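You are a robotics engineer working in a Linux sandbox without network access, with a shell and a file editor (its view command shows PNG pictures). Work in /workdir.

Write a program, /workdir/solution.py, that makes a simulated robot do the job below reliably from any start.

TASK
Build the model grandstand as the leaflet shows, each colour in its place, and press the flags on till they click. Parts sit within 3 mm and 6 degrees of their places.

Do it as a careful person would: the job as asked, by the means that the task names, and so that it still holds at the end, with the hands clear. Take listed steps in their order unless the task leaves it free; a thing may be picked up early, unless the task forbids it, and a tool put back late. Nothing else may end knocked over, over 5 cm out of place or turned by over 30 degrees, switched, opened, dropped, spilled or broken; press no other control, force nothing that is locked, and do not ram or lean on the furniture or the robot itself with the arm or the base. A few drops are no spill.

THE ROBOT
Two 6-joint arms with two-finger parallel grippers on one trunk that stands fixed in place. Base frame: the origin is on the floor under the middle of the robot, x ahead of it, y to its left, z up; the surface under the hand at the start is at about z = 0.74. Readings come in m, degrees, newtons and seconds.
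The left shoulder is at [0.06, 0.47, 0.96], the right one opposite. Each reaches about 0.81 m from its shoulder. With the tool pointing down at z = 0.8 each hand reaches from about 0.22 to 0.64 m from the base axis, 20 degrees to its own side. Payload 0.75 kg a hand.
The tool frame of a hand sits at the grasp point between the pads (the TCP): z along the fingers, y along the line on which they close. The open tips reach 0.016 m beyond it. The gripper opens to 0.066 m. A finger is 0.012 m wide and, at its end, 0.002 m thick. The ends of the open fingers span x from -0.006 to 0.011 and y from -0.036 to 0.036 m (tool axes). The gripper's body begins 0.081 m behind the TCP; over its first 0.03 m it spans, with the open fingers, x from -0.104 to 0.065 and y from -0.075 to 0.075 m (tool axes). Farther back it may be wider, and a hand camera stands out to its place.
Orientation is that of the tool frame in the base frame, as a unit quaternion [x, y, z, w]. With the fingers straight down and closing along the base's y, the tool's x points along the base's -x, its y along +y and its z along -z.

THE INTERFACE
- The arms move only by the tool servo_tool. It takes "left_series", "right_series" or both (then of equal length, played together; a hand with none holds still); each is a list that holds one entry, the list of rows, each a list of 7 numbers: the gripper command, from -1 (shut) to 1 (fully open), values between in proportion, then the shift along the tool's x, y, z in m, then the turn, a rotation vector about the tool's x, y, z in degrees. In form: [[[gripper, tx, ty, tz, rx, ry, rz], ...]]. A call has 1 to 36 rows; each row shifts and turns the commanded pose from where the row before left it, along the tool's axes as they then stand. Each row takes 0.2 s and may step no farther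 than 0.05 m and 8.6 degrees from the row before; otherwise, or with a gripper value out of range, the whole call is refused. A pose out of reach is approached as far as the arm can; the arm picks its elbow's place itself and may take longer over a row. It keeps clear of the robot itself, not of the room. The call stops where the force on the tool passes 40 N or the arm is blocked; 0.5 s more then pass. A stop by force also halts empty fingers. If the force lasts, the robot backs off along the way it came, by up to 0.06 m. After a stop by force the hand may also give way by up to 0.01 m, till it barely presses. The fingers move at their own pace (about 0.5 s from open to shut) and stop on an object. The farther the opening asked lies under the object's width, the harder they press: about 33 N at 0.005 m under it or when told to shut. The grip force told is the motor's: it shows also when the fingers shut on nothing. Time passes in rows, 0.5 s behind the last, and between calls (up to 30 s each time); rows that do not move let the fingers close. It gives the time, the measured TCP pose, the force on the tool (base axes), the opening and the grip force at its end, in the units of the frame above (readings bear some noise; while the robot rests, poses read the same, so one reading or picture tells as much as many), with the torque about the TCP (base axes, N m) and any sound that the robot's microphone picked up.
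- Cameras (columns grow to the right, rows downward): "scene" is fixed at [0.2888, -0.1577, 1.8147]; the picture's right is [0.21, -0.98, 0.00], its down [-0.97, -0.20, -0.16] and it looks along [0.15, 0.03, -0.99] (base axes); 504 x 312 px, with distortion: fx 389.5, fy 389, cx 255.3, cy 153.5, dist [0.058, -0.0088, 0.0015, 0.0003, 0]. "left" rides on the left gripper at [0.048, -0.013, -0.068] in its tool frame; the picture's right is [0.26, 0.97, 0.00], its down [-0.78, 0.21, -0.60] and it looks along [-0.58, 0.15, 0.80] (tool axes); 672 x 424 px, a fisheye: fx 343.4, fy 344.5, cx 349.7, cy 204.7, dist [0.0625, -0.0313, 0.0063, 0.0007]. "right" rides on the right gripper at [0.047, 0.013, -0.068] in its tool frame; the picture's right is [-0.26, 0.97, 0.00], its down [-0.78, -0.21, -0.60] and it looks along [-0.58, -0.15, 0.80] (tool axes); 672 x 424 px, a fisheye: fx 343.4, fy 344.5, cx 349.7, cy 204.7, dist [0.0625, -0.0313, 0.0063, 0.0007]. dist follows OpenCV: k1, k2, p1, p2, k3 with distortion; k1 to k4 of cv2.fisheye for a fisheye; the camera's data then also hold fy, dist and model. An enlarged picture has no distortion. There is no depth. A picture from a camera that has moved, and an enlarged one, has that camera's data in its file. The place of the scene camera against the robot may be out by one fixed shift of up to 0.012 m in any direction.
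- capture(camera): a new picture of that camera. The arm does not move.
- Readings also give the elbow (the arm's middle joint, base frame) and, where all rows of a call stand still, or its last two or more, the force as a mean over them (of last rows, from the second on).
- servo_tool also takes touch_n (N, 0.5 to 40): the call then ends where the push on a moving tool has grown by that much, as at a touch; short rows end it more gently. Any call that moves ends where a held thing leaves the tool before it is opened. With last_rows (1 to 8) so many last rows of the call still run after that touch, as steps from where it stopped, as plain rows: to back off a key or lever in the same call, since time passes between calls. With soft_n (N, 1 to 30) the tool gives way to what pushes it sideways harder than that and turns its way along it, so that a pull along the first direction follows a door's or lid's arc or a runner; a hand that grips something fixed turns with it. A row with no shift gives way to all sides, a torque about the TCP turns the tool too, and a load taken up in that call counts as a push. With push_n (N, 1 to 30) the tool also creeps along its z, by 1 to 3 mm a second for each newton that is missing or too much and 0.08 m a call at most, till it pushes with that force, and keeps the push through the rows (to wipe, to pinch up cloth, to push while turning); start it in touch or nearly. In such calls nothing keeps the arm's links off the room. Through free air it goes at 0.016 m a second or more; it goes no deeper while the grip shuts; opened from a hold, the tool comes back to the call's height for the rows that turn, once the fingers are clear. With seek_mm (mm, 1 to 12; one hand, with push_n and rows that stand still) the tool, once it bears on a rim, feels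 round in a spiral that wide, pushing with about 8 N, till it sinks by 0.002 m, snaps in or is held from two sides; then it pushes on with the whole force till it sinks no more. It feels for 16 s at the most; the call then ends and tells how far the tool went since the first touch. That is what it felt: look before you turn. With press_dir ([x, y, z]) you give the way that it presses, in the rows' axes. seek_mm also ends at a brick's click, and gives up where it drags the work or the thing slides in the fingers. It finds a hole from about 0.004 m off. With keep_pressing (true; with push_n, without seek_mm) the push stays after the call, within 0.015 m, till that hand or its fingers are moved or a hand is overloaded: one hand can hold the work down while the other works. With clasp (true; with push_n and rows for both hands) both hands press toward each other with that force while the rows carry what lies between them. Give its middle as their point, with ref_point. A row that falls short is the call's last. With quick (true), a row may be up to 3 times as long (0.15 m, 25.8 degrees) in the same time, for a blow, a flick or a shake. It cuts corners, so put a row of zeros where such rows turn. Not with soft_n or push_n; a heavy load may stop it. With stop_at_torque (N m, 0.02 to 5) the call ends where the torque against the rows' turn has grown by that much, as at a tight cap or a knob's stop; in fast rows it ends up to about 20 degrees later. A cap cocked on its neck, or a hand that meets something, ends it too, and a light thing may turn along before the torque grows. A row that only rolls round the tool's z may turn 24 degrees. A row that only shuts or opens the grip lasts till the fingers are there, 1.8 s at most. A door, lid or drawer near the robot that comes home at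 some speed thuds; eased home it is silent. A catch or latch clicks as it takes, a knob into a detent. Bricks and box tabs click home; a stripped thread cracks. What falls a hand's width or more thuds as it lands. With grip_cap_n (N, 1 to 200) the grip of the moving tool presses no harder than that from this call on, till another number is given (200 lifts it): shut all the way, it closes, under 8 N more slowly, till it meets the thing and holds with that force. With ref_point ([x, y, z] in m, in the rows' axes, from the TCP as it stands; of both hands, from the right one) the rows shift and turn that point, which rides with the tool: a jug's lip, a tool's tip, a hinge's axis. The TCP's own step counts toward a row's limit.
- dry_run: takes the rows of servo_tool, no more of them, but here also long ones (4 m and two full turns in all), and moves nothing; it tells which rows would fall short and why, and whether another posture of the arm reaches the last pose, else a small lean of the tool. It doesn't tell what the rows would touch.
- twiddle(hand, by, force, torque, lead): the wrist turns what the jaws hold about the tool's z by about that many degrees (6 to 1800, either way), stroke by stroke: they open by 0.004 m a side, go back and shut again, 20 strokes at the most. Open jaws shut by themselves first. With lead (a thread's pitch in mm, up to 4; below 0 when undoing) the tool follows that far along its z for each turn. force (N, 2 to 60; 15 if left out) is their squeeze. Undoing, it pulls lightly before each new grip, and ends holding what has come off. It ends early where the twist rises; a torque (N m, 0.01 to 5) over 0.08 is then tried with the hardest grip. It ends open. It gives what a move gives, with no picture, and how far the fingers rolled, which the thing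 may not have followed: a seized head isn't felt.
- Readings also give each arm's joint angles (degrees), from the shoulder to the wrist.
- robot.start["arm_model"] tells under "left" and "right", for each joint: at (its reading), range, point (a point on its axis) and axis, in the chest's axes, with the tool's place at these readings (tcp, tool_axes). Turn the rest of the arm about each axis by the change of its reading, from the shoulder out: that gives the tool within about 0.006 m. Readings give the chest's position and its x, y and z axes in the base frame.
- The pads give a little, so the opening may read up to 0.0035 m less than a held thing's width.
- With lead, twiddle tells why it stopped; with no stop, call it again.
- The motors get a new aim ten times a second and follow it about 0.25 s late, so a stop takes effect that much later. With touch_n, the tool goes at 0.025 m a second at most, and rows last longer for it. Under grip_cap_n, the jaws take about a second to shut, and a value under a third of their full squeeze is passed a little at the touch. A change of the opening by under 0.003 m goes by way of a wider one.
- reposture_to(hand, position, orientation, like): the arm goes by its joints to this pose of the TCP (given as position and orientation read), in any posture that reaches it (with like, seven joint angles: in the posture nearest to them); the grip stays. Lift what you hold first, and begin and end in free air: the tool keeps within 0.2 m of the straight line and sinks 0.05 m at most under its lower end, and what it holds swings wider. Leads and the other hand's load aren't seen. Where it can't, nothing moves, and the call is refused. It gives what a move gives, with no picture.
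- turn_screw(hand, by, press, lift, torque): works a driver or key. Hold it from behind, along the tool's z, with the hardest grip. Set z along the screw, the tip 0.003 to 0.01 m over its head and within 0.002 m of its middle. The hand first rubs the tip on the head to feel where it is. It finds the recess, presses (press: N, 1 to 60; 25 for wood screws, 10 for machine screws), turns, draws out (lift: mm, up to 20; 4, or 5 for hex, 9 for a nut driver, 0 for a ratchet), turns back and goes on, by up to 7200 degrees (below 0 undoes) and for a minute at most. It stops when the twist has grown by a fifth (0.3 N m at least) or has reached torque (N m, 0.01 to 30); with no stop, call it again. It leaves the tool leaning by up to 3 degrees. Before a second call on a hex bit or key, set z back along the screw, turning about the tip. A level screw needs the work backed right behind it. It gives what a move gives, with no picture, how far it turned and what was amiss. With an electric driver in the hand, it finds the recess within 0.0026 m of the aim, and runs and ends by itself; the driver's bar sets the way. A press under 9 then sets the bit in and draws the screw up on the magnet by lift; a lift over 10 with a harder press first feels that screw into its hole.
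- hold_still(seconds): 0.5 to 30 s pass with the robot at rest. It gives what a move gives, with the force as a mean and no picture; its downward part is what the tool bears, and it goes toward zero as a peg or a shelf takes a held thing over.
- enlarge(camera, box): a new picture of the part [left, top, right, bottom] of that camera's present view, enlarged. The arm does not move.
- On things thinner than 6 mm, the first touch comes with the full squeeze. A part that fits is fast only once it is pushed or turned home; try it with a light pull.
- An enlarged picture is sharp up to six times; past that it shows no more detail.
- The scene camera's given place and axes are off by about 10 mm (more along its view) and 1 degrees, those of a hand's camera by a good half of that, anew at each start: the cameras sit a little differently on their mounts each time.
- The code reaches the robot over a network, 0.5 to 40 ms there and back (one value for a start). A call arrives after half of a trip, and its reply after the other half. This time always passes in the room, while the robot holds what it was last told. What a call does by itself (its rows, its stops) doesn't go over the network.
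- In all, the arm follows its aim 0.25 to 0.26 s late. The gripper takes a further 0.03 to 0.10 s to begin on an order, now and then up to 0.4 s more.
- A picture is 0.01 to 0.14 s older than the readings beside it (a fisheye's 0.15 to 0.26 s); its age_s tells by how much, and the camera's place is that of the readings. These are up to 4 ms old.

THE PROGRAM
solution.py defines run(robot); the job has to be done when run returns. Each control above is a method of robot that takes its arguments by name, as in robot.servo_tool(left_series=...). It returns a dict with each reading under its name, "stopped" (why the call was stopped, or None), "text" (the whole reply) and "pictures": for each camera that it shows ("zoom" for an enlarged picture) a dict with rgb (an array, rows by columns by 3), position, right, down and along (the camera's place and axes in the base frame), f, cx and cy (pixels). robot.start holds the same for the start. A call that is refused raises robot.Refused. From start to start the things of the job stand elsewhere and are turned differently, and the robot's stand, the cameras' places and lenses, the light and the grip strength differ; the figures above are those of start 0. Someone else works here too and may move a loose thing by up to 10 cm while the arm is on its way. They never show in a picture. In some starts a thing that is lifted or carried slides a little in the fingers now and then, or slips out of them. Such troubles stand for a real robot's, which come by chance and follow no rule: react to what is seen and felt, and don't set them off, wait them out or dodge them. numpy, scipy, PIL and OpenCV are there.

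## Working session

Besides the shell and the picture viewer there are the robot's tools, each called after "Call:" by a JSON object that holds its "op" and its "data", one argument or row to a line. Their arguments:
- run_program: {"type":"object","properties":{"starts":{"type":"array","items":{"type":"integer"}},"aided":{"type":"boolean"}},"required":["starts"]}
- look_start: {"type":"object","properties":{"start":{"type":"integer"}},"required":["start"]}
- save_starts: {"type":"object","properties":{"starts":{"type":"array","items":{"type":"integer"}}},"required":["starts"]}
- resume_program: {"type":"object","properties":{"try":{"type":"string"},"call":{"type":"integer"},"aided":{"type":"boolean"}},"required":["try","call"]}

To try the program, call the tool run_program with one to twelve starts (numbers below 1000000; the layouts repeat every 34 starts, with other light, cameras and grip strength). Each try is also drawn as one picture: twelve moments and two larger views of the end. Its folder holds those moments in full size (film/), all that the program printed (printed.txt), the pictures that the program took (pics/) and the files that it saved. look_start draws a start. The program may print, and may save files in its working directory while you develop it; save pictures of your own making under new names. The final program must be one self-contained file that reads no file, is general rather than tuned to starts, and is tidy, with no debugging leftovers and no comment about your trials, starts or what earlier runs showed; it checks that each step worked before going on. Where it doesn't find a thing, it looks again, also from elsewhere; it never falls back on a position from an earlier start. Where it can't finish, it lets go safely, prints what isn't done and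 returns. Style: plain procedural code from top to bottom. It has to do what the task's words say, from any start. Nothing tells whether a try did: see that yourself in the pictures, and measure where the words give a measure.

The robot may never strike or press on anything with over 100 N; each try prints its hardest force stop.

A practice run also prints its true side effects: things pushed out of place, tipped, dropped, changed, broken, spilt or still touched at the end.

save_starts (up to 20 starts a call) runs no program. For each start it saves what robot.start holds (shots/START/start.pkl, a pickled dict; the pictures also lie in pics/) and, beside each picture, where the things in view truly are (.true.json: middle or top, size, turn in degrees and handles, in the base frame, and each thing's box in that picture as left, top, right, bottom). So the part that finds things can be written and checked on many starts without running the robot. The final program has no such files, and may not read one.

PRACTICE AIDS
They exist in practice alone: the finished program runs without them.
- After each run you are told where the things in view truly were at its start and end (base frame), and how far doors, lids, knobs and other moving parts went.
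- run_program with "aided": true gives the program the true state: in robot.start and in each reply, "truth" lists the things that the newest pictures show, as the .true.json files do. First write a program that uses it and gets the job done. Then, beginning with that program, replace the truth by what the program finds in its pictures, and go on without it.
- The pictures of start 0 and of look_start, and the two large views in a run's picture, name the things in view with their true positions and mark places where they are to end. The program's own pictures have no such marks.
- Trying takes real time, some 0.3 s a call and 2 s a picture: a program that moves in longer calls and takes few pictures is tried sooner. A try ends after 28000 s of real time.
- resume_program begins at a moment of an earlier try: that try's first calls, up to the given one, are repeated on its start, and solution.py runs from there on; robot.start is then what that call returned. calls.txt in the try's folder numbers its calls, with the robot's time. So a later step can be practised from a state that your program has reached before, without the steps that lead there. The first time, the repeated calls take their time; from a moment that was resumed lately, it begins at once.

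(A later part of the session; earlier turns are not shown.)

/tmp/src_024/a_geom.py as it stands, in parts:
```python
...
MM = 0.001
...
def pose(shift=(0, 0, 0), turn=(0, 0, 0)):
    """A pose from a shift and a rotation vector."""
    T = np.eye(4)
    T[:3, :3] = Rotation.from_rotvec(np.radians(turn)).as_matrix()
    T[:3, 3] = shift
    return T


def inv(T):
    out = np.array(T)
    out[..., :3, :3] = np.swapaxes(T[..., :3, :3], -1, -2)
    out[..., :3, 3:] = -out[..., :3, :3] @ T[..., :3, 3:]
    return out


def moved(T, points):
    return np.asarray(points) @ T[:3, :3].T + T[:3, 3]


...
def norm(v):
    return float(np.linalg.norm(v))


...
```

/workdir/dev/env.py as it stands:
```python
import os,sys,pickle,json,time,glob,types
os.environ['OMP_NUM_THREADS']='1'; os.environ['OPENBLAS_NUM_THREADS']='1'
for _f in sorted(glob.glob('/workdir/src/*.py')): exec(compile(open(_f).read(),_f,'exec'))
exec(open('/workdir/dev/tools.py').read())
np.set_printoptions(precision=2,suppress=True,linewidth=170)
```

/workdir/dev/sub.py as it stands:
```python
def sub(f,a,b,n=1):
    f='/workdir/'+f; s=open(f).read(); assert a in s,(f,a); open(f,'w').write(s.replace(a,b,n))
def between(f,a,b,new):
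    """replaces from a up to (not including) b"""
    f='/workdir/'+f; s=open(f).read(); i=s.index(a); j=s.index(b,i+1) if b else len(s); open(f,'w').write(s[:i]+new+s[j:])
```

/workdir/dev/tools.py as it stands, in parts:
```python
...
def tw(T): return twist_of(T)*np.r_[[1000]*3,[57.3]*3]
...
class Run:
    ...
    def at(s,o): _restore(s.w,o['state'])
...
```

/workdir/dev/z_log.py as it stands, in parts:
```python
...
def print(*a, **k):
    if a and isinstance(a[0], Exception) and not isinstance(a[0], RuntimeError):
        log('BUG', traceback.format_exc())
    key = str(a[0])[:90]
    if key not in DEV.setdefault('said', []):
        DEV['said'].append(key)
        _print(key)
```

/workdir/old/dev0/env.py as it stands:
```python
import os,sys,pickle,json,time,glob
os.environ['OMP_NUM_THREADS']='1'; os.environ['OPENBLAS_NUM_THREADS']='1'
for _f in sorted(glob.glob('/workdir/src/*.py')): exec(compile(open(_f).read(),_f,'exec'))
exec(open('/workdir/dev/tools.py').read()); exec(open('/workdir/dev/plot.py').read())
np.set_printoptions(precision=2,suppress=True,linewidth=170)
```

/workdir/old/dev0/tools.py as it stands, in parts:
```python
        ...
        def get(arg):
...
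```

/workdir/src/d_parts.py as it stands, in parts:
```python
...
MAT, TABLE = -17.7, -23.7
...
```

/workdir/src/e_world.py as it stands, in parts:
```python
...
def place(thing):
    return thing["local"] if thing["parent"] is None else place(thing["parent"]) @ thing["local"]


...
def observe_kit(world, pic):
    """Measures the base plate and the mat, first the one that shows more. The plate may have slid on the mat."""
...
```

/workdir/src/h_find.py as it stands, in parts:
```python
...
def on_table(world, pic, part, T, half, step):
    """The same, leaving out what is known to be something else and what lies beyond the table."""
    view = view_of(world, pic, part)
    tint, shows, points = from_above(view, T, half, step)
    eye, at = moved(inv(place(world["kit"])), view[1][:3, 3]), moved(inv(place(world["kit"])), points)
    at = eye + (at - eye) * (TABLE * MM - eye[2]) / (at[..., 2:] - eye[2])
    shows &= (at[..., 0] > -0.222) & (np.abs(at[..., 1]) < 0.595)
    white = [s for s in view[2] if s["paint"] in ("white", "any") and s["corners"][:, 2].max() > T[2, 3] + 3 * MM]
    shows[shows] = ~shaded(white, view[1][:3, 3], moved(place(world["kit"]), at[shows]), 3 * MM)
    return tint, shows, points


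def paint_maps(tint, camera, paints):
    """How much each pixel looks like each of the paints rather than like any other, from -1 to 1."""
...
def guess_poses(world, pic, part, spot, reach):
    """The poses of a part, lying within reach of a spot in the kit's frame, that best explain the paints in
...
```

```bash
cd /workdir; cat src/i_plan.py
```

```text
# ---------------------------------------------------------------- choosing grasps

KINDS = ("build", "rest", "park", "hand")
MAT_SPOTS = np.array([(x, y, MAT) for x in (-160, -120, -30, 60) for y in range(-380, 400, 54)]) * MM


def places_along(a, b):
    """Places for a finger's pad between two edges."""
    insets = np.array([3, 4.5] if b - a < 0.02 else [4.5, 8]) * MM
    insets = insets[insets < (b - a) / 2 - 0.7 * MM]
    return np.r_[a + insets, b - insets, np.linspace(a, b, 2 * int((b - a) / 0.035) + 3)[1:-1]]


def with_room(shape, grasps):
    """Those grasps in which the open hand keeps off the part, each with how far it backs off to be clear of it."""
    for back in (0, 0.012, 0.03):
        clouds = hand_clouds(grasps["G"] @ pose((0, 0, -back)), grasps["width"] + 2 * GAP)
        grasps = some(grasps, clearance(clouds, shape["bulk"]) > 2.2 * MM)
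    skin = swept(inv(grasps["G"]), shape["skin"])
    between = np.where(np.abs(skin[..., 0] - PAD[0]) < 0.02, 0.016 - skin[..., 2], 0).max(1)
    return dict(grasps, back=np.maximum(between + 0.012, 0.03))


def grasps_of(shape):
    """All useful ways to pinch a part squarely: the tool's pose in the part's frame, the width between the fingers
    and a cost."""
    if "grasps" in shape:
        return shape["grasps"]
    pad = np.array([(-4.7, 0, 3.3), (4.7, 0, 3.3), (-3, 0, -2), (3, 0, -2), (0, 0, 1)]) * MM
    found = []
    for *spans, axis, turn, penalty in shape["pinches"]:
        low, high = np.array(spans).T * MM
        lines = [places_along(a, b) for a, b in zip(low, high)]
        lines[axis] = [(low[axis] + high[axis]) / 2]
        facing = np.roll(np.eye(3), axis - 1, axis=0)
        R = np.concatenate([facing @ about(1, np.arange(0, 360, 15.0)) @ about(2, flip) for flip in (0.0, 180.0)])
        Gs = poses(R, np.array(list(itertools.product(*lines)))[:, None]).reshape(-1, 4, 4)
        inside = np.delete(np.minimum(swept(Gs, pad) - low, high - swept(Gs, pad)), axis, -1).min(-1)
        Gs = pose(turn=(0, 0, turn)) @ Gs
        cost = penalty + np.mean(np.clip(1 - inside / (2 * MM), 0, 2.5) ** 2, 1)
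        cost += np.sum(((Gs[:, :3, 3] - shape["hold"][0]) / shape["hold"][1]) ** 2, 1)
        keep = cost < cost.min() + 3.5
        found.append((Gs[keep] @ pose(-PAD), np.full(keep.sum(), high[axis] - low[axis]), cost[keep]))
    Gs, width, cost = map(np.concatenate, zip(*found))
    shape["grasps"] = with_room(shape, dict(G=Gs, width=width, cost=cost, square=Gs, narrow=width))
    return shape["grasps"]


def slanted_grasps(shape):
    """Pinches that meet the part's faces at a slant. Each keeps the square one, and its width, that it may end as."""
    square, found = grasps_of(shape), []
    square = some(square, square["cost"] < square["cost"].min() + 1.5)
    for slant, axis, back in itertools.product((-24, -12, 12, 24), np.eye(3)[::2], (0, 2.5 * MM)):
        Gs = square["G"] @ pose(PAD, slant * axis) @ pose(-PAD - back * UP)
        x, y, z = np.moveaxis(swept(inv(Gs), shape["skin"]) - PAD, -1, 0)
        touched = (np.abs(x) < 7 * MM) & (np.abs(z + 5 * MM) < 9 * MM)
        low, high = np.where(touched, y, 0).min(1), np.where(touched, y, 0).max(1)
        Gs[:, :3, 3] += Gs[:, :3, 1] * (low + high)[:, None] / 2
        cost = square["cost"] + 2 + abs(slant) / 6 + 0.5 * back / MM
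        found.append(some(dict(square, G=Gs, width=np.maximum(high - low, square["width"]), cost=cost), high - low > 0.9 * square["width"]))
    return with_room(shape, {key: np.concatenate([each[key] for each in found]) for key in square})


def some(grasps, ids):
    return {key: value[ids] for key, value in grasps.items()}


def reach_costs(arm, Ts, back, lift):
    """What it costs the arm to come to each tool pose from behind and to leave it upward; infinite out of reach."""
    body = np.concatenate([piece["corners"] for piece, side, _ in gripper() if not side])
    cost = np.full(Ts.shape[:-2], np.inf)
    above = (Ts[..., 2, :3] @ body.T).min(-1) + Ts[..., 2, 3] > TABLE_TOP + 5 * MM
    Ts, back = Ts[above], np.broadcast_to(back, above.shape)[above]
    q, room = joints_for(arm, Ts)
    room = np.min([room] + [joints_for(arm, T)[1] for T in (Ts @ poses(np.eye(3), -back[:, None] * UP), raised(Ts, lift))], 0)
    stretch = 2 * np.exp((14 + arm["bend"] - q[:, 2]).clip(None, 0) / 14)
    cost[above] = np.where(room > 0, 1.2 * np.exp(-room.clip(0) / 6) + stretch + 0.6 * (1 + Ts[:, 2, 2]), np.inf)
    return cost


def room_on_way(arm, Ts, grasps, lift, solids):
    """How near the hand comes to the solids on that way."""
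    wide = grasps["width"] + 2 * GAP
    room = clearance(arm_clouds(arm, Ts, wide), solids)
    for share, height in ((0.3, 0), (0.6, 0), (1, 0), (0, lift / 2), (0, lift)):
        fits = room > -1 * MM
        if fits.any():
            on_way = raised(Ts @ poses(np.eye(3), -share * grasps["back"][:, None] * UP), height)[fits]
            room[fits] = np.minimum(room[fits], clearance(arm_clouds(arm, on_way, (wide if share else grasps["width"])[fits]), solids) - 2 * MM * share)
    return room


def room_costs(arm, Ts, grasps, lift, solids):
    """What it costs that the hand comes near other things, above all near those that a touch would tip over."""
    room = room_on_way(arm, Ts, grasps, lift, solids)
    cost = np.where(room > -1 * MM, 2.5 * np.exp(-room / (1.5 * MM)) + np.exp(-room / (8 * MM)), np.inf)
    fits, frail = np.isfinite(cost), [s for s in solids if s["frail"]]
    if frail and fits.any():
        cost[fits] += 10 * np.exp(-room_on_way(arm, Ts[fits], some(grasps, fits), lift, frail) / (4 * MM))
    return cost


def costs_at(arm, T, grasps, lift, solids, most=500):
    """For each grasp, what it costs the arm to take the part from the pose T, or to leave it there."""
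    Ts = T @ grasps["G"]
    cost = reach_costs(arm, Ts, grasps["back"], lift)
    order = np.argsort(cost + grasps["cost"])[:np.isfinite(cost).sum()]
    out = np.full(len(Ts), np.inf)
    for first in range(0, len(order), 300):
        if np.isfinite(out).sum() < most:
            ids = order[first:first + 300]
            out[ids] = cost[ids] + room_costs(arm, Ts[ids], some(grasps, ids), lift, solids)
    return out


def alike(Gs, G, turn):
    """Which of the grasps pinch the part near where G does, and are turned less than about so many degrees from it."""
    apart = np.linalg.norm(Gs[:, :3, 3] + Gs[:, :3, :3] @ PAD - moved(G, PAD), axis=1)
    return (np.abs(Gs[:, :3, :3] - G[:3, :3]).max((1, 2)) < np.radians(turn)) & (apart < 0.02)


def varied(grasps, cost, count):
    """The cheapest grasps, passing over those much like a cheaper one."""
    cost, ids = cost.copy(), []
    while len(ids) < count and np.isfinite(cost).any():
        ids.append(cost.argmin())
        cost[alike(grasps["G"], grasps["G"][ids[-1]], 6)] = np.inf
    return np.array(ids, int)


def goals_of(part):
    return [part["goal"] @ pose(turn=(0, 0, turn)) for turn in part["shape"]["turns"]]


def lift_of(part):
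    return part["shape"]["sink"] + 18 * MM


def free_spots(world, part, solids):
    """Poses in which the part can rest on clear places of the mat."""
    shape = part["shape"]
    rests = [rest for rest in shape["rests"] if shape["stands"] or rest[2, 2] < 0.9]
    Ts = poses(about(2, np.arange(0, 360, 30.0)), MAT_SPOTS[:, None]).reshape(-1, 1, 4, 4) @ rests
    Ts = place(world["kit"]) @ Ts.reshape(-1, 4, 4)
    return Ts[clearance([(swept(Ts, shape["skin"]), 0.0)], standing(world, solids)) > 0.018]


def vacant_places(world, part):
    """The places on the base plate that wait for parts of the same shape."""
    return np.array([place(other["support"]) @ goal for other in world["parts"] for goal in goals_of(other)
                     if other["shape"] is part["shape"] and other is not part and not other["built"]]).reshape(-1, 4, 4)


def air_spots(part):
    """Poses in free air between the two arms."""
    turns = Rotation.create_group("I").as_matrix()
    turns = np.concatenate([about(2, np.arange(0, 360, 30.0)), turns])
    middles = np.array([(x, y, z) for x in (0.32, 0.4) for y in (-0.08, 0.0, 0.08) for z in (0.87, 0.93)])
    return (poses(turns, middles[:, None]) @ pose(-part["shape"]["middle"])).reshape(-1, 4, 4)


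def hands_apart(first, second):
    """The room between two hands on one part, for each pair of their grasps."""
    room = np.zeros((len(first["G"]), len(second["G"])))
    for k, (G, width, back) in enumerate(zip(first["G"], first["width"], first["back"])):
        solids = gripper_solids(G, width + GAP) + gripper_solids(G @ pose((0, 0, -back / 2)), width + 2 * GAP)
        room[k] = np.min([clearance(hand_clouds(second["G"] @ poses(np.eye(3), -share * second["back"][:, None] * UP),
                                                second["width"] + 2 * GAP), solids) for share in (0, 0.5, 1)], 0)
    return room


def best_relay(part, giver, first, taker, second, spots, kind, solids):
    """The cheapest way to pass the part from one of the first grasps to one of the second, at one of the spots.
    A part that can't tip over may be let go a little above the mat."""
    in_air, drop = kind == "hand", 3 * MM * (kind == "rest" and not part["shape"]["frail"])
    first, second = (some(grasps, varied(grasps, grasps["cost"], 60 if in_air else 120)) for grasps in (first, second))
    if not (len(first["G"]) and len(second["G"]) and len(spots)):
        return dict(kind=kind, cost=np.inf)
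    pair = first["cost"][:, None] + second["cost"]
    if in_air:
        room = hands_apart(first, second)
        pair = pair + 1.5 + np.where(room > 2 * MM, 3 * np.exp(-room / (6 * MM)), np.inf)
    lift = 0.0 if in_air else lift_of(part)
    give, take = (reach_costs(arm, spots[:, None] @ grasps["G"], grasps["back"], lift) for arm, grasps in ((giver, first), (taker, second)))
    extra = 1.5 + (1 - spots[:, 2, 2]) * (0.3 if in_air else 1)
    best = dict(cost=np.inf)
    bounds = np.array([(pair + a[:, None] + b).min() for a, b in zip(give, take)]) + extra
    for k in np.argsort(bounds)[:60]:
        if bounds[k] + 0.8 >= best["cost"]:
            break
        if in_air and clearance([(swept(spots[k:k + 1], part["shape"]["skin"]), 0.0)], solids)[0] < 0.025:
            continue
        for arm, grasps, cost, spot in ((giver, first, give[k], raised(spots[k], drop)), (taker, second, take[k], spots[k])):
            ids = np.flatnonzero(np.isfinite(cost))
            cost[ids] += room_costs(arm, spot @ grasps["G"][ids], some(grasps, ids), lift, solids)
        total = pair + give[k][:, None] + take[k] + extra[k]
        i, j = np.unravel_index(total.argmin(), total.shape)
        if total[i, j] < best["cost"]:
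            best = dict(cost=total[i, j], arm=giver, grasp=some(first, i), spot=spots[k], taker=taker, regrasp=some(second, j))
    return dict(best, kind=kind)


def relays(world, part, takes, costs_on, solids):
    """Plans that change the grip: the part is rested, parked in a vacant place or handed over, and then taken
    with a grasp that has the given costs from there on."""
    places = dict(rest=free_spots(world, part, solids), park=vacant_places(world, part), hand=air_spots(part))
    return [best_relay(part, arm, own, taker, dict(grasps_of(part["shape"]), cost=cost), spots, kind, solids)
            for taker, cost in zip(world["arms"], costs_on) for arm, own in takes for kind, spots in places.items()
            if kind != "hand" or arm is not taker]


def ways_to_take(world, part, grasps, solids):
    """For each arm that can take the part, or for the one that holds it, the grasps with their costs."""
    for arm in world["arms"]:
        if arm["held"] is part:
            return [(arm, some(dict(arm["grasp"], G=inv(part["local"]), cost=np.float64(0)), None))]
    costs = [grasps["cost"] + costs_at(arm, place(part), grasps, lift_of(part), solids, 1500) for arm in world["arms"]]
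    return [(arm, some(dict(grasps, cost=cost), np.isfinite(cost))) for arm, cost in zip(world["arms"], costs) if np.isfinite(cost).any()]


def plan(world, part, good_enough, kinds=KINDS):
    """How to get a part on toward its place: the arm and the grasp that take it, the spot to bring it to, and the
    cost, which is infinite if there is no way. Unless it can go straight there at a cost that is good enough,
    changes of grip are weighed too, and after them slanted grasps."""
    def wary(grasps):
        return dict(grasps, cost=grasps["cost"] + 2 * sum(alike(grasps["G"], G, 22) for G in part["failed"]))

    def best():
        return min([each for each in plans if each["kind"] in kinds], key=lambda each: each["cost"], default=dict(cost=np.inf))

    grasps, solids, lift = wary(grasps_of(part["shape"])), obstacles(world, part), lift_of(part)
    goals = [place(part["support"]) @ goal for goal in goals_of(part)]
    takes, plans = ways_to_take(world, part, grasps, solids), []
    for (arm, own), goal in itertools.product(takes, goals):
        cost = own["cost"] + costs_at(arm, goal, own, lift, solids, 200)
        plans.append(dict(cost=cost.min(), arm=arm, grasp=some(own, cost.argmin()), spot=goal, kind="build"))
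    if best()["cost"] > good_enough:
        placing = grasps["cost"] + [np.min([costs_at(arm, goal, grasps, lift, solids, 400) for goal in goals], 0) for arm in world["arms"]]
        plans += relays(world, part, takes, placing, solids)
        if best()["cost"] > 18 and part["parent"] is world["kit"]:
            slanted = ways_to_take(world, part, wary(slanted_grasps(part["shape"])), solids)
            plans += relays(world, part, slanted, placing, solids)
            takes += slanted
    if best()["cost"] > 20 and part["shape"]["stands"]:
        righting = np.where(grasps["G"][:, 2, 2] < -0.6, 12 + grasps["cost"], np.inf)
        plans += relays(world, part, takes, [righting] * 2, solids)
    return best()
```

```bash
cd /workdir; sed -i 's/\[j+8\]/[j+7]/' dev/t_blob.py dev/t_blob2.py; grep -n "def shaded" -A22 src/a_geom.py; grep -n "def first_hits" -A25 src/a_geom.py; cat dev/tools.py
```

```text
232:def shaded(solids, eye, points, margin=0.0):
233-    """Which of the points the solids, grown by the margin, hide from the eye."""
234-    return first_hits(solids, eye, unit(points - eye), margin)[0] < np.linalg.norm(points - eye, axis=1)
235-
236-
237-# ---------------------------------------------------------------- pictures
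238-
239-def to_pixels(pic, P):
240-    """Pixels of points given in the camera's frame."""
241-    x, y, z = P[..., 0], P[..., 1], P[..., 2]
242-    if pic.get("model") == "fisheye":
243-        r = np.maximum(np.hypot(x, y), 1e-9)
244-        angle = np.minimum(np.arctan2(r, z), 1.5)
245-        k, a2 = pic["dist"], angle * angle
246-        scale = angle * (1 + a2 * (k[0] + a2 * (k[1] + a2 * (k[2] + a2 * k[3])))) / r
247-    else:
248-        scale = 1 / np.maximum(z, 1e-3)
249-    return np.stack([pic["f"] * x * scale + pic["cx"], pic.get("fy", pic["f"]) * y * scale + pic["cy"]], -1) - 0.5
250-
251-
252-def to_rays(pic, uv):
253-    """Unit rays, in the camera's frame, through the pixels."""
254-    x = (uv[..., 0] + 0.5 - pic["cx"]) / pic["f"]
216:def first_hits(solids, eye, rays, margin=0.0):
217-    """How far each unit ray from the eye goes till it meets one of the solids, grown by the margin, and which."""
218-    far, which = np.full(len(rays), 1e3), np.full(len(rays), -1)
219-    for k, s in enumerate(solids):
220-        offset = s["middle"] - eye
221-        near = np.flatnonzero(offset @ offset - (rays @ offset) ** 2 < (s["radius"] + 2 * abs(margin)) ** 2)
222-        if len(near):
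223-            start = s["planes"][:, :3] @ eye + s["planes"][:, 3] - margin
224-            rate = rays[near] @ s["planes"][:, :3].T
225-            t = -start / np.where(np.abs(rate) < 1e-9, 1e-9, rate)
226-            enter = np.maximum(np.where(rate < 0, t, 0).max(1), 0)
227-            hit = enter < np.minimum(np.where(rate >= 0, t, 1e3).min(1), far[near])
228-            far[near[hit]], which[near[hit]] = enter[hit], k
229-    return far, which
230-
231-
232-def shaded(solids, eye, points, margin=0.0):
233-    """Which of the points the solids, grown by the margin, hide from the eye."""
234-    return first_hits(solids, eye, unit(points - eye), margin)[0] < np.linalg.norm(points - eye, axis=1)
235-
236-
237-# ---------------------------------------------------------------- pictures
238-
239-def to_pixels(pic, P):
240-    """Pixels of points given in the camera's frame."""
241-    x, y, z = P[..., 0], P[..., 1], P[..., 2]
sys.path.insert(0,'/workdir')
from montage import montage
def loadpic(run,idx,start=None):
    d=glob.glob('/workdir/runs/%03d_start%s'%(run,'*' if start is None else start))[0]
    f=glob.glob(d+'/pics/%03d_*.json'%idx)[0]
    c=json.load(open(f)); c={k:(np.array(v) if isinstance(v,list) else v) for k,v in c.items()}
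    c['rgb']=cv2.imread(f[:-4]+'png')[:,:,::-1].copy(); return c
def save(img,out='/tmp/m.png'): cv2.imwrite(out,np.ascontiguousarray(img[:,:,::-1]))
def tile(ims,cols,out='/tmp/m.png',scale=1.0,labels=None): montage([np.ascontiguousarray(i[:,:,::-1]) for i in ims],cols,out,scale,labels)
def draw(img,view,model,T,col=(255,0,255),sc=1,most=1500):
    ids,c,_=visible_edges(view,model,T,most)
    if len(ids):
        for u,v in outline(view,model,T,ids,c)['uv']: cv2.circle(img,(int(((u+.5)*sc-.5)*16),int(((v+.5)*sc-.5)*16)),10,col,-1,cv2.LINE_AA,4)
    return img
def big(pic,sc=1,gam=1):
    im=cv2.resize(pic['rgb'],None,fx=sc,fy=sc,interpolation=cv2.INTER_CUBIC)
    return im if gam==1 else (255*(im/255.)**gam).astype(np.uint8)
def rundata(run,start='*'): return pickle.load(open(glob.glob('/workdir/runs/%03d_start%s'%(run,start))[0]+'/data.pkl','rb'))
def tw(T): return twist_of(T)*np.r_[[1000]*3,[57.3]*3]
def truth(s):
    out={}
    for f in glob.glob('/workdir/shots/%d/pics/*.true.json'%s):
        for t in json.load(open(f))['things']: out[(t['name'],tuple(t['centre']))]=t
    return list(out.values())
def true_kit(s):
    fr=max([t['centre'] for t in truth(s) if 'frame' in t['name']],key=lambda c:c[1]); return pose([fr[0]-0.075,fr[1]+0.18,0.7637])
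def fake_world(s):
    return make_world(types.SimpleNamespace(start=pickle.load(open('/workdir/shots/%d/start.pkl'%s,'rb'))))
def _restore(world, st):
    if len(st[0])==len(world['things'])-1:
        sh=lambda i: i if i is None or i<7 else i+1
        L=[dict(s,**{k:sh(s[k]) for k in ('parent','held') if k in s}) for s in st[0]]
        for s in L[7:]:
            if s.get('built') and s['parent']==6: s['parent']=7
        L.insert(7,dict(local=np.eye(4),parent=6)); C=st[1]
        if C is not None:
            C=np.insert(np.insert(C.astype(float),[56]*6,0,0),[56]*6,0,1); C[56:62,56:62]=CREEP
        st=L,C
    for t, s in zip(world['things'], st[0]):
        t.update(s)
        for k in ('parent', 'held'):
            if k in s: t[k] = None if s[k] is None else world['things'][s[k]]
    if st[1] is not None: world['cov'] = block_diag(st[1].astype(float),np.zeros((len(world['cov'])-len(st[1]),)*2))
class Run:
    def __init__(s,run,start):
        s.run,s.start=run,start; s.obs,s.moves,s.final,st=rundata(run,start)
        s.w=make_world(types.SimpleNamespace(start=st)); s.taken={o['index']:o for o in s.obs if o.get('thing') is None and 'pin' not in o}
        _restore(s.w,s.final)
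        files=sorted(int(os.path.basename(f).split('_')[0]) for f in glob.glob('/workdir/runs/%03d_start%s/pics/*.png'%(run,start)))
        files=[f for f in files if f>0]; s.file=dict(zip(sorted(s.taken)[::-1],files[::-1]))
    def part(s,name): return next(t for t in s.w['things'] if t.get('name')==name)
    def pic(s,i,restore=True):
        o=s.taken[i]
        if restore: _restore(s.w,o['state'])
        return dict(loadpic(s.run,s.file[i],s.start),camera=s.w['arms'][o['arm']]['camera'],index=i)
    def at(s,o): _restore(s.w,o['state'])
def truth_world(s):
    w=fake_world(s); K=true_kit(s); w['kit'].update(local=K,known=True); P=w['parts']
    for a in w['arms']: a['joints']=joints_for(a,home(a))[0]; locate(a)
    T=truth(s); 
    def setp(p,t):
        z=t['centre'][2]-K[2,3]; R=pose(turn=(0,0,t['yaw']+90))
        if t.get('tilt',0)>60: R=R@pose(turn=(0,90,0))
        p.update(known=True,local=pose(np.array(t['centre'])-K[:3,3])@R@pose(-p['shape']['middle']))
        low=moved(p['local'],p['shape']['corners'])[:,2].min(); p['local'][2,3]+=ground(w,p['local'][:3,3])-low
    tr=[]
    for f in glob.glob('/workdir/shots/%d/pics/*.true.json'%s):
        l=json.load(open(f))['things']
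        if len([t for t in l if 'row' in t['name']])>len([t for t in tr if 'row' in t['name']]) : tr=l
    for p,t in zip(P[3:6],[t for t in tr if 'row' in t['name']]): setp(p,t)
    for p,t in zip(P[6:9],[t for t in T if 'figure' in t['name']]): setp(p,t)
    r=[t for t in T if 'grandstand roof' in t['name']]
    if r: setp(P[16],r[0])
    else: P[16].update(known=True,local=pose((0.058,0.28,MAT*MM)))
    if glob.glob('/workdir/runs/015_start%d'%s):
        R=Run(15,s)
        for k in (17,18):
            if R.w['parts'][k]['known']: P[k].update(known=True,local=R.w['parts'][k]['local'])
    w['leaflet']['local']=pose((0,{15:-0.05,16:0.06,1:-0.08}.get(s,0),0))@w['leaflet']['local']
    return w
def gdesc(T):
    z=T[:3,2]; return 'tilt %d az %d'%(np.degrees(np.arccos(-z[2])),np.degrees(np.arctan2(z[1],z[0])))
def pdesc(w,p,pl):
    g=pl['grasp']; s='%s %.1f pad %s %s'%(pl['arm']['name'][0].upper(),pl['cost'],np.round(moved(g['G'],PAD)*1000).astype(int).tolist(),gdesc(place(p)@g['G']))
    if pl['kind']=='build': return s+' > '+gdesc(pl['spot']@g['G'])
    return s+' '+pl['kind']+' '+pl['taker']['name'][0]+' '+str(np.round(tw(pl['spot'])).astype(int).tolist())
def at_step(run,start,index,name=None):
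    R=Run(run,start); o=[o for o in R.obs if o.get('step') and o['index']==index][0]; R.at(o)
    for a,g in zip(R.w['arms'],o['grasps']): a['grasp']=g
    return R,R.w,R.part(o['step'])
```

```bash
cd /workdir; sed -i 's/        kit=place(w\[.kit.\]); step=2\*MM; out=\[\]/        observe_kit(w,pic); kit=place(w["kit"]); step=2*MM; out=[]/' dev/t_blob.py; grep -n observe_kit dev/t_blob.py; (python dev/t_blob.py "[(24,6),(24,0),(24,3)]" > /tmp/a.txt 2>&1 &  python dev/t_blob.py "[(24,13),(24,4),(24,14)]" > /tmp/b.txt 2>&1; wait); cat /tmp/a.txt /tmp/b.txt
```

```text
9:        observe_kit(w,pic); kit=place(w["kit"]); step=2*MM; out=[]
6 31 yel *63/32 | gre *60/7 | ora *58/25 | lef *47/37 14/-1 11/0 11/-4
6 37 rig 49/0 38/0 27/0 9/0
6 43 rig *31/10 14/0 10/-2 9/-5
6 45 rig *25/9 9/0 8/0 8/0
6 47 rig 51/0 44/0 36/0 11/0
6 49 rig 48/0 43/0 37/0 31/0
6 51 rig 51/0 51/0 23/0 9/0
6 53 rig 53/9 53/0 46/11 42/12
6 57 rig 57/13 46/0 42/10 41/6
6 61 rig 28/0 9/0
6 63 rig 12/0 8/0
6 65 rig 19/0 18/0 9/-10 9/0
6 67 rig 8/0
6 69 rig 8/0
6 71 rig 17/0 13/0 11/0 9/0
0 31 yel *60/22 13/26 8/9 | gre *61/32 *15/29 9/5 | ora *54/22 | lef 54/0 52/0 44/0 *39/17
0 38 lef 55/0 50/0 30/0 23/0
0 42 lef *37/24 9/0 8/-36 8/0
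0 45 rig 9/0 8/0
0 47 rig 48/0 48/0 *43/20 39/0
0 49 rig 48/0 47/0 43/0 *41/28
0 51 rig *46/18 31/0 13/-7 13/0
3 31 yel *60/38 | gre *62/27 | ora *61/27 | lef 54/0 54/1 49/0 *32/-3
3 37 lef 59/0 53/0 41/0 9/0
3 42 lef 34/-1 *33/12 *28/3 11/0
3 45 rig 9/-3 9/0 9/0 8/0
3 47 rig 15/2 13/0 9/0 8/0
3 49 rig 55/0 47/0 38/0 28/0
3 51 rig 56/0 49/0 31/0 11/0
3 53 rig 54/1 50/0 49/6 43/7
3 56 rig 36/0 *12/0 9/-10 8/0
3 58 rig 56/0 51/0 8/0 8/-12
3 60 rig 15/0 9/0
3 62 rig 62/0 50/0 50/0 10/0
3 64 rig 38/1 *16/0 9/0
3 66 rig 55/0 46/10 43/0 43/11
3 69 rig 38/10 23/2 13/1 13/0
13 31 yel *65/24 9/1 | gre *65/41 9/0 | lef 52/0 51/0 *36/42 34/0
13 41 ora *51/2 | lef *37/21 *27/21 11/0 9/0
13 44 ora *56/7 | rig *22/21
13 55 ora *22/5
13 66 ora *57/5
4 31 yel *60/35 | gre *60/40 *15/37 | ora *52/0 | lef *41/21 *36/37 18/0 17/-4
4 37 lef 9/0 9/1 9/0 8/-17
4 41 lef *34/22 10/0 9/0 8/-33
4 44 rig 9/0
4 46 ora *53/5 | rig *34/10 13/-18 11/0 11/-20
4 49 ora *20/3
14 31 yel *63/36 | lef 53/0 52/0 *41/16 41/0
14 36 lef 54/0 51/0 34/0 9/0
14 40 gre *64/29 | lef *43/23 18/5 15/3 12/3
14 44 ora *18/7 | rig 9/0 9/0 8/0 8/0
14 47 rig 51/0 50/0 47/0 *44/32
14 50 rig 54/0 *38/10 29/0 17/3
```

```bash
cd /workdir; cat > /tmp/t.py <<'EOF'
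exec(open('/workdir/dev/env.py').read())
R=Run(24,6); w=R.w; first=[o for o in R.obs if o.get('step')][0]; R.at(first)
L=[p['local'].copy() for p in w['parts']]
pic=R.pic(47); observe_kit(w,pic); kit=place(w['kit']); step=2*MM
part=w['parts'][18]
print([p['known'] for p in w['parts']])
print(tw(w['parts'][4]['local']), tw(L[4]), w['parts'][4]['shape']['paints'], w['parts'][4]['paint'])
tint, shows, points = on_table(w, pic, part, kit @ pose((0.02, 0, (MAT + 8) * MM)), (0.25, 0.59), step)
m=paint_maps(tint, pic["camera"], [part["paint"]])[..., 0].clip(0)
im=np.dstack([np.exp(tint[...,2])/260,shows*0.5,m*shows]); cv2.imwrite('/tmp/m.png',cv2.resize((im*255).clip(0,255).astype(np.uint8),None,fx=2,fy=2))
EOF
python /tmp/t.py
```

```text
[True, True, True, True, True, True, True, True, True, True, True, True, True, True, True, True, True, True, False]
[-158.56  280.63  -18.36   -0.1     0.63    0.03] [-158.54  280.61  -18.3    -0.08    0.64    0.03] ['own', 'own', 'own'] white
```

View /tmp/m.png

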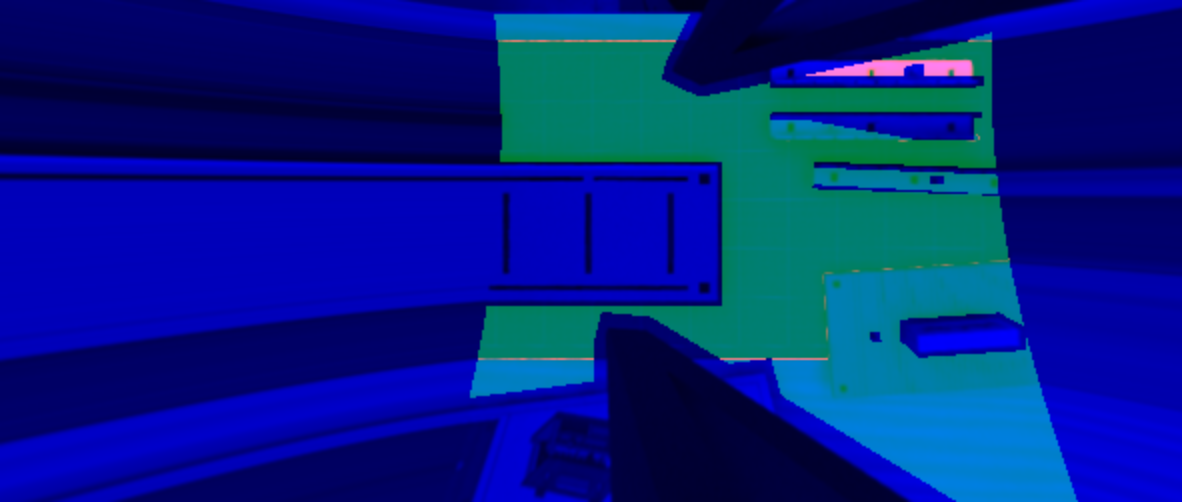

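```bash
cd /workdir; python - <<'EOF'
exec(open('/workdir/dev/sub.py').read())
sub('src/h_find.py','s["corners"][:, 2].max() > T[2, 3] + 3 * MM]','s["corners"][:, 2].max() > T[2, 3] + 1.5 * MM]')
sub('src/h_find.py','(MAT + 8) * MM)), (0.25, 0.59), step)','(MAT + 6) * MM)), (0.25, 0.59), step)')
EOF
sed -i 's/(MAT + 8)/(MAT + 6)/' dev/t_blob.py
(python dev/t_blob.py "[(24,6),(24,0),(24,3)]" > /tmp/a.txt 2>&1 &  python dev/t_blob.py "[(24,13),(24,4),(24,14)]" > /tmp/b.txt 2>&1; wait); cat /tmp/a.txt /tmp/b.txt
```

```text
6 31 yel *63/32 9/2 | gre *60/7 | ora *58/25 | lef *48/37 14/-1 11/-9 11/0
6 37 rig 9/0 8/0 8/0 8/0
6 43 rig *31/10 11/0 10/-3 9/0
6 45 rig *26/9 9/0 9/0 8/0
6 47 rig 9/0 9/0
6 49 rig 25/2 23/2 9/0 9/0
6 51 rig 10/0 9/0 8/-2 8/-24
6 53 rig 47/11 46/11 42/8 41/5
6 57 rig 43/10 42/9 41/6 39/6
6 61 rig 9/0 9/0 8/0 8/-6
6 63 rig 12/0
6 65 rig 8/0 8/-9 8/0
6 69 rig 9/0 9/0 9/0 9/0
6 71 rig 17/0 13/-1 12/0 12/0
0 31 yel *59/23 | gre *61/31 *19/28 8/16 | ora *53/22 | lef *40/16 *34/21 16/0 13/0
0 38 lef 11/0 11/0 9/0 8/-19
0 42 lef *37/24 8/0 8/-36
0 45 rig 9/0 9/0 9/0
0 47 rig *43/20 9/0 9/0
0 49 rig *43/30 20/0 20/-10 15/-9
0 51 rig *46/17 30/0 12/-5 9/0
3 31 yel *60/38 | gre *62/27 | ora *61/27 | lef *32/-3 30/10 29/-8 18/7
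3 37 lef 13/0 10/-17 10/0 9/0
3 42 lef 34/0 *33/12 *28/3 9/0
3 45 rig 9/0
3 47 rig 14/0 9/-1 9/2 9/0
3 49 rig 23/-1 21/1 9/0 8/-5
3 51 rig 9/0 8/0
3 53 rig 43/6 43/8 42/9 27/28
3 56 rig 36/0 *19/0 9/0 9/-10
3 58 rig 8/-7
3 60 rig 16/0
3 62 rig 10/-3 9/0 9/0 8/-26
3 64 rig 39/2 *17/0 10/0 8/0
3 66 rig 46/11 43/11 42/10 35/5
3 69 rig 38/10 24/2 13/1 10/0
13 31 yel *65/24 | gre *65/41 | lef *36/40 *33/21 *27/10 *20/15
13 36 lef 9/0 9/0 9/0 9/0
13 41 ora *51/2 | lef *36/21 *28/21 9/0 8/-11
13 44 ora *56/7 | rig *21/23
13 55 ora *19/5
13 66 ora *58/4
4 31 yel *60/34 | gre *60/40 *14/32 | ora *53/0 | lef *42/21 *37/37 18/0 17/-10
4 37 lef 10/0 9/-16 9/0 9/0
4 41 lef *35/22 9/-6 9/0 8/-39
4 44 rig 9/0 9/0 9/0 9/0
4 46 ora *53/5 | rig *35/10 13/-15 12/0 12/-31
4 49 ora *19/3
14 31 yel *64/36 | lef *41/16 *39/54 28/20 26/-1
14 36 lef 10/0 9/0 9/0 9/0
14 40 gre *64/29 | lef *43/21 15/4 12/3 12/0
14 44 ora *19/7 | rig 9/-3 8/-2 8/0
14 47 rig *45/32 18/24 9/0 9/0
14 50 rig *38/10 17/3 9/-1 9/0
```

```bash
cd /workdir; python - <<'EOF'
exec(open('/workdir/dev/sub.py').read())
between('src/h_find.py','        for _ in range(3):\n            spot = points','                middle = moved(T, part["shape"]["middle"])\n                close','''        for _ in range(4):
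            spot, peak = points.reshape(-1, 3)[peaks.argmax()], peaks.max()
            if peak < 0.08 or part["known"]:
                break
            peaks[np.linalg.norm(points - spot, axis=-1) < radius] = 0
            share, T = guess_poses(world, pic, part, moved(inv(kit), spot), 0.7 * radius)[0][0]
            if share > (0.45 if radius > 0.04 else 0.08 - 0.35 * peak):
''')
EOF
grep -n "def spot_parts" -A24 src/h_find.py; cat mk.sh; ls dev; cat dev/sub.py; cat src/g_move.py
```

```text
214:def spot_parts(world, arm, parts):
215-    """Looks for the parts, the large ones first, in what the arm's camera shows from where it is."""
216-    pic, kit, step = look(world, arm), place(world["kit"]), 2 * MM
217-    for part in sorted(parts, key=lambda part: -part["shape"]["radius"]):
218-        radius = part["shape"]["radius"]
219-        tint, shows, points = on_table(world, pic, part, kit @ pose((0.02, 0, (MAT + 6) * MM)), (0.25, 0.59), step)
220-        peaks = blobs(paint_maps(tint, arm["camera"], [part["paint"]])[..., 0].clip(0) * shows, radius / step)
221-        for _ in range(4):
222-            spot, peak = points.reshape(-1, 3)[peaks.argmax()], peaks.max()
223-            if peak < 0.08 or part["known"]:
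224-                break
225-            peaks[np.linalg.norm(points - spot, axis=-1) < radius] = 0
226-            share, T = guess_poses(world, pic, part, moved(inv(kit), spot), 0.7 * radius)[0][0]
227-            if share > (0.45 if radius > 0.04 else 0.08 - 0.35 * peak):
228-                middle = moved(T, part["shape"]["middle"])
229-                close = take_picture(world, arm, middle, 1.1 * radius + 15 * MM)
230-                if not pin_down(world, close, part, moved(inv(kit), middle), 12 * MM):
231-                    part["hints"].append(moved(inv(kit), middle))
232-            elif share > 0.25:
233-                part["hints"].append(moved(inv(kit), spot))
234-
235-
236-def survey(world, wanted):
237-    """Looks over the table, from ever new sides, till the wanted parts and all other loose ones are found."""
238-    patches = (("right", (-210, -70), (-230, 60)), ("left", (-210, 130), (140, 420)), ("right", (-210, -30), (-540, -200)),
#!/bin/sh
# mk.sh            -> final file;  mk.sh dev [experiment] -> with logging
cd /workdir
if [ "$1" = dev ]; then cat src/*.py dev/z_log.py $2 > solution.py; else cat src/*.py > solution.py; fi
python -c "import ast;ast.parse(open('/workdir/solution.py').read())" && wc -l solution.py
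basem.py
calib.py
cols.py
e1.py
e2.py
e3.py
e4.py
e5.py
e6.py
e7.py
e8.py
env.py
fing2.py
fingm.py
hunt.py
kin0.py
lg.sh
lib0.py
partm.py
plot.py
pp.py
resume.py
sm.sh
sub.py
t_blob.py
t_blob2.py
t_fp.py
t_plate.py
t_show.py
tools.py
v.py
x1.py
x2.py
x3.py
x_move.py
x_resume.py
z_log.py
def sub(f,a,b,n=1):
    f='/workdir/'+f; s=open(f).read(); assert a in s,(f,a); open(f,'w').write(s.replace(a,b,n))
def between(f,a,b,new):
    """replaces from a up to (not including) b"""
    f='/workdir/'+f; s=open(f).read(); i=s.index(a); j=s.index(b,i+1) if b else len(s); open(f,'w').write(s[:i]+new+s[j:])


# ---------------------------------------------------------------- moving

JITTER = np.array([0.07, 0.15, 0.2, 0.12, 0.15, 0.12])
CLOSE_ENOUGH = np.array([0.03, 0.05, 0.05, 0.08, 0.08, 0.1])


def line(A, B, step):
    """Poses from A (left out) to B, at most a step apart."""
    shift, turn = B[:3, 3] - A[:3, 3], turn_of(inv(A) @ B)
    count = int(max(norm(shift), norm(turn) * 0.0057) / step) + 1
    return np.array([pose(shift * k / count) @ A @ pose(turn=turn * k / count) for k in range(1, count + 1)])


def send(world, arm, commands, still):
    """Plays the commanded poses and then some rows of rest."""
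    rows = []
    for target in commands:
        for T in line(arm["command"], target, 0.047):
            step = inv(arm["command"]) @ T
            rows.append([arm["grip"], *step[:3, 3].tolist(), *turn_of(step).tolist()])
            arm["command"] = T
    rows += [[arm["grip"], 0, 0, 0, 0, 0, 0]] * still
    for first in range(0, len(rows), 36):
        reply = world["robot"].servo_tool(**{arm["name"] + "_series": [rows[first:first + 36]]})
        for each in world["arms"]:
            note(world, each, reply)
        if reply["stopped"]:
            arm["command"] = arm["reading"]
        if arm["held"] and arm["held"]["clicks"] and re.search("snap|click", reply["text"].partition("heard")[2]):
            arm["held"]["clicked"] = True
        need(not reply["stopped"], f"the {arm['name']} arm was stopped: {reply['stopped']}")
        need(all(each["width"] > 1 * MM for each in world["arms"] if each["held"]), "a part has slipped from the fingers")
    return reply


def drive(world, arm, Ts, free=True):
    """Moves the tool through poses, with commands that make up for the arm's weight and friction.
    A move through free air also corrects each joint's trim and friction, by a Kalman filter of its own."""
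    path, at, way, commands = readings_for(arm, Ts), arm["joints"], np.zeros(6), []
    arm["lag doubt"] += np.diag([0.003, 0.0007]) ** 2 * min(np.abs(path[-1] - at).max(), 40) ** 2
    for q in path:
        moves = np.abs(q - at) > CLOSE_ENOUGH
        way, at = np.where(moves, np.sign(q - at), way), np.where(moves, q, at)
        commands.append(forward(arm, q + droop(arm, q) + arm["lag"][:, 0] + arm["lag"][:, 1] * way)[0])
    reply = send(world, arm, commands, 2)
    if free:
        h = np.c_[np.abs(way), way]
        Ph = np.einsum("jab,jb->ja", arm["lag doubt"], h)
        gain = Ph / (np.sum(Ph * h, 1) + JITTER ** 2)[:, None]
        arm["lag"] = arm["lag"] + gain * np.clip(path[-1] - arm["joints"], -0.6, 0.6)[:, None]
        arm["lag doubt"] = arm["lag doubt"] - gain[:, :, None] * Ph[:, None]
    return reply


def miss(A, B, points):
    """How far, at most, the points lie apart under two poses."""
    return np.linalg.norm(moved(A, points) - moved(B, points), axis=1).max()


def settle(world, arm, T, across, along):
    """Corrects the tool's pose till its pads lie where the pose T puts them, within so many mm across and along
    the fingers. A small miss across them is made up by the wrist alone, which moves more finely than the arm."""
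    wrist = pose((0, 0, -arm["stem"]))
    for leniency in np.linspace(1, 2, 8):
        now = place(arm["hand"])
        off = moved(inv(now) @ T, PAD) - PAD
        if abs(off[2]) > leniency * along * MM or norm(off[:2]) > 5 * MM:
            drive(world, arm, T[None])
        elif norm(off[:2]) > leniency * across * MM:
            turn = np.degrees(np.cross(UP, off)) / (arm["stem"] + PAD[2])
            drive(world, arm, (now @ wrist @ pose(turn=turn) @ inv(wrist))[None])
        else:
            break


def slide(world, arm, T, step=0.008, free=True):
    """Moves the tool along a straight line."""
    return drive(world, arm, line(place(arm["hand"]), T, step), free)


def set_fingers(world, arm, width):
    grip = float(np.clip(2 * width / OPEN - 1, -1, 1))
    if abs(grip - arm["grip"]) > 0.01:
        arm["grip"] = grip
        send(world, arm, [], 1)


def travel(world, arm, T):
    """Takes the tool to a pose along a free way; the other arm makes room if need be."""
    way, other = route(world, arm, T, 100), other_arm(world, arm)
    if way is None and miss(place(other["hand"]), home(other), PAD[None]) > 0.03:
        aside = route(world, other, home(other), 300)
        need(aside is not None, "the arms are in each other's way")
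        drive(world, other, aside)
    if way is None:
        way = route(world, arm, T, 400)
    need(way is not None, f"the {arm['name']} arm has no free way")
    drive(world, arm, way)


def go_home(world, arm):
    if miss(place(arm["hand"]), home(arm), PAD[None]) > 0.03:
        travel(world, arm, home(arm))
```

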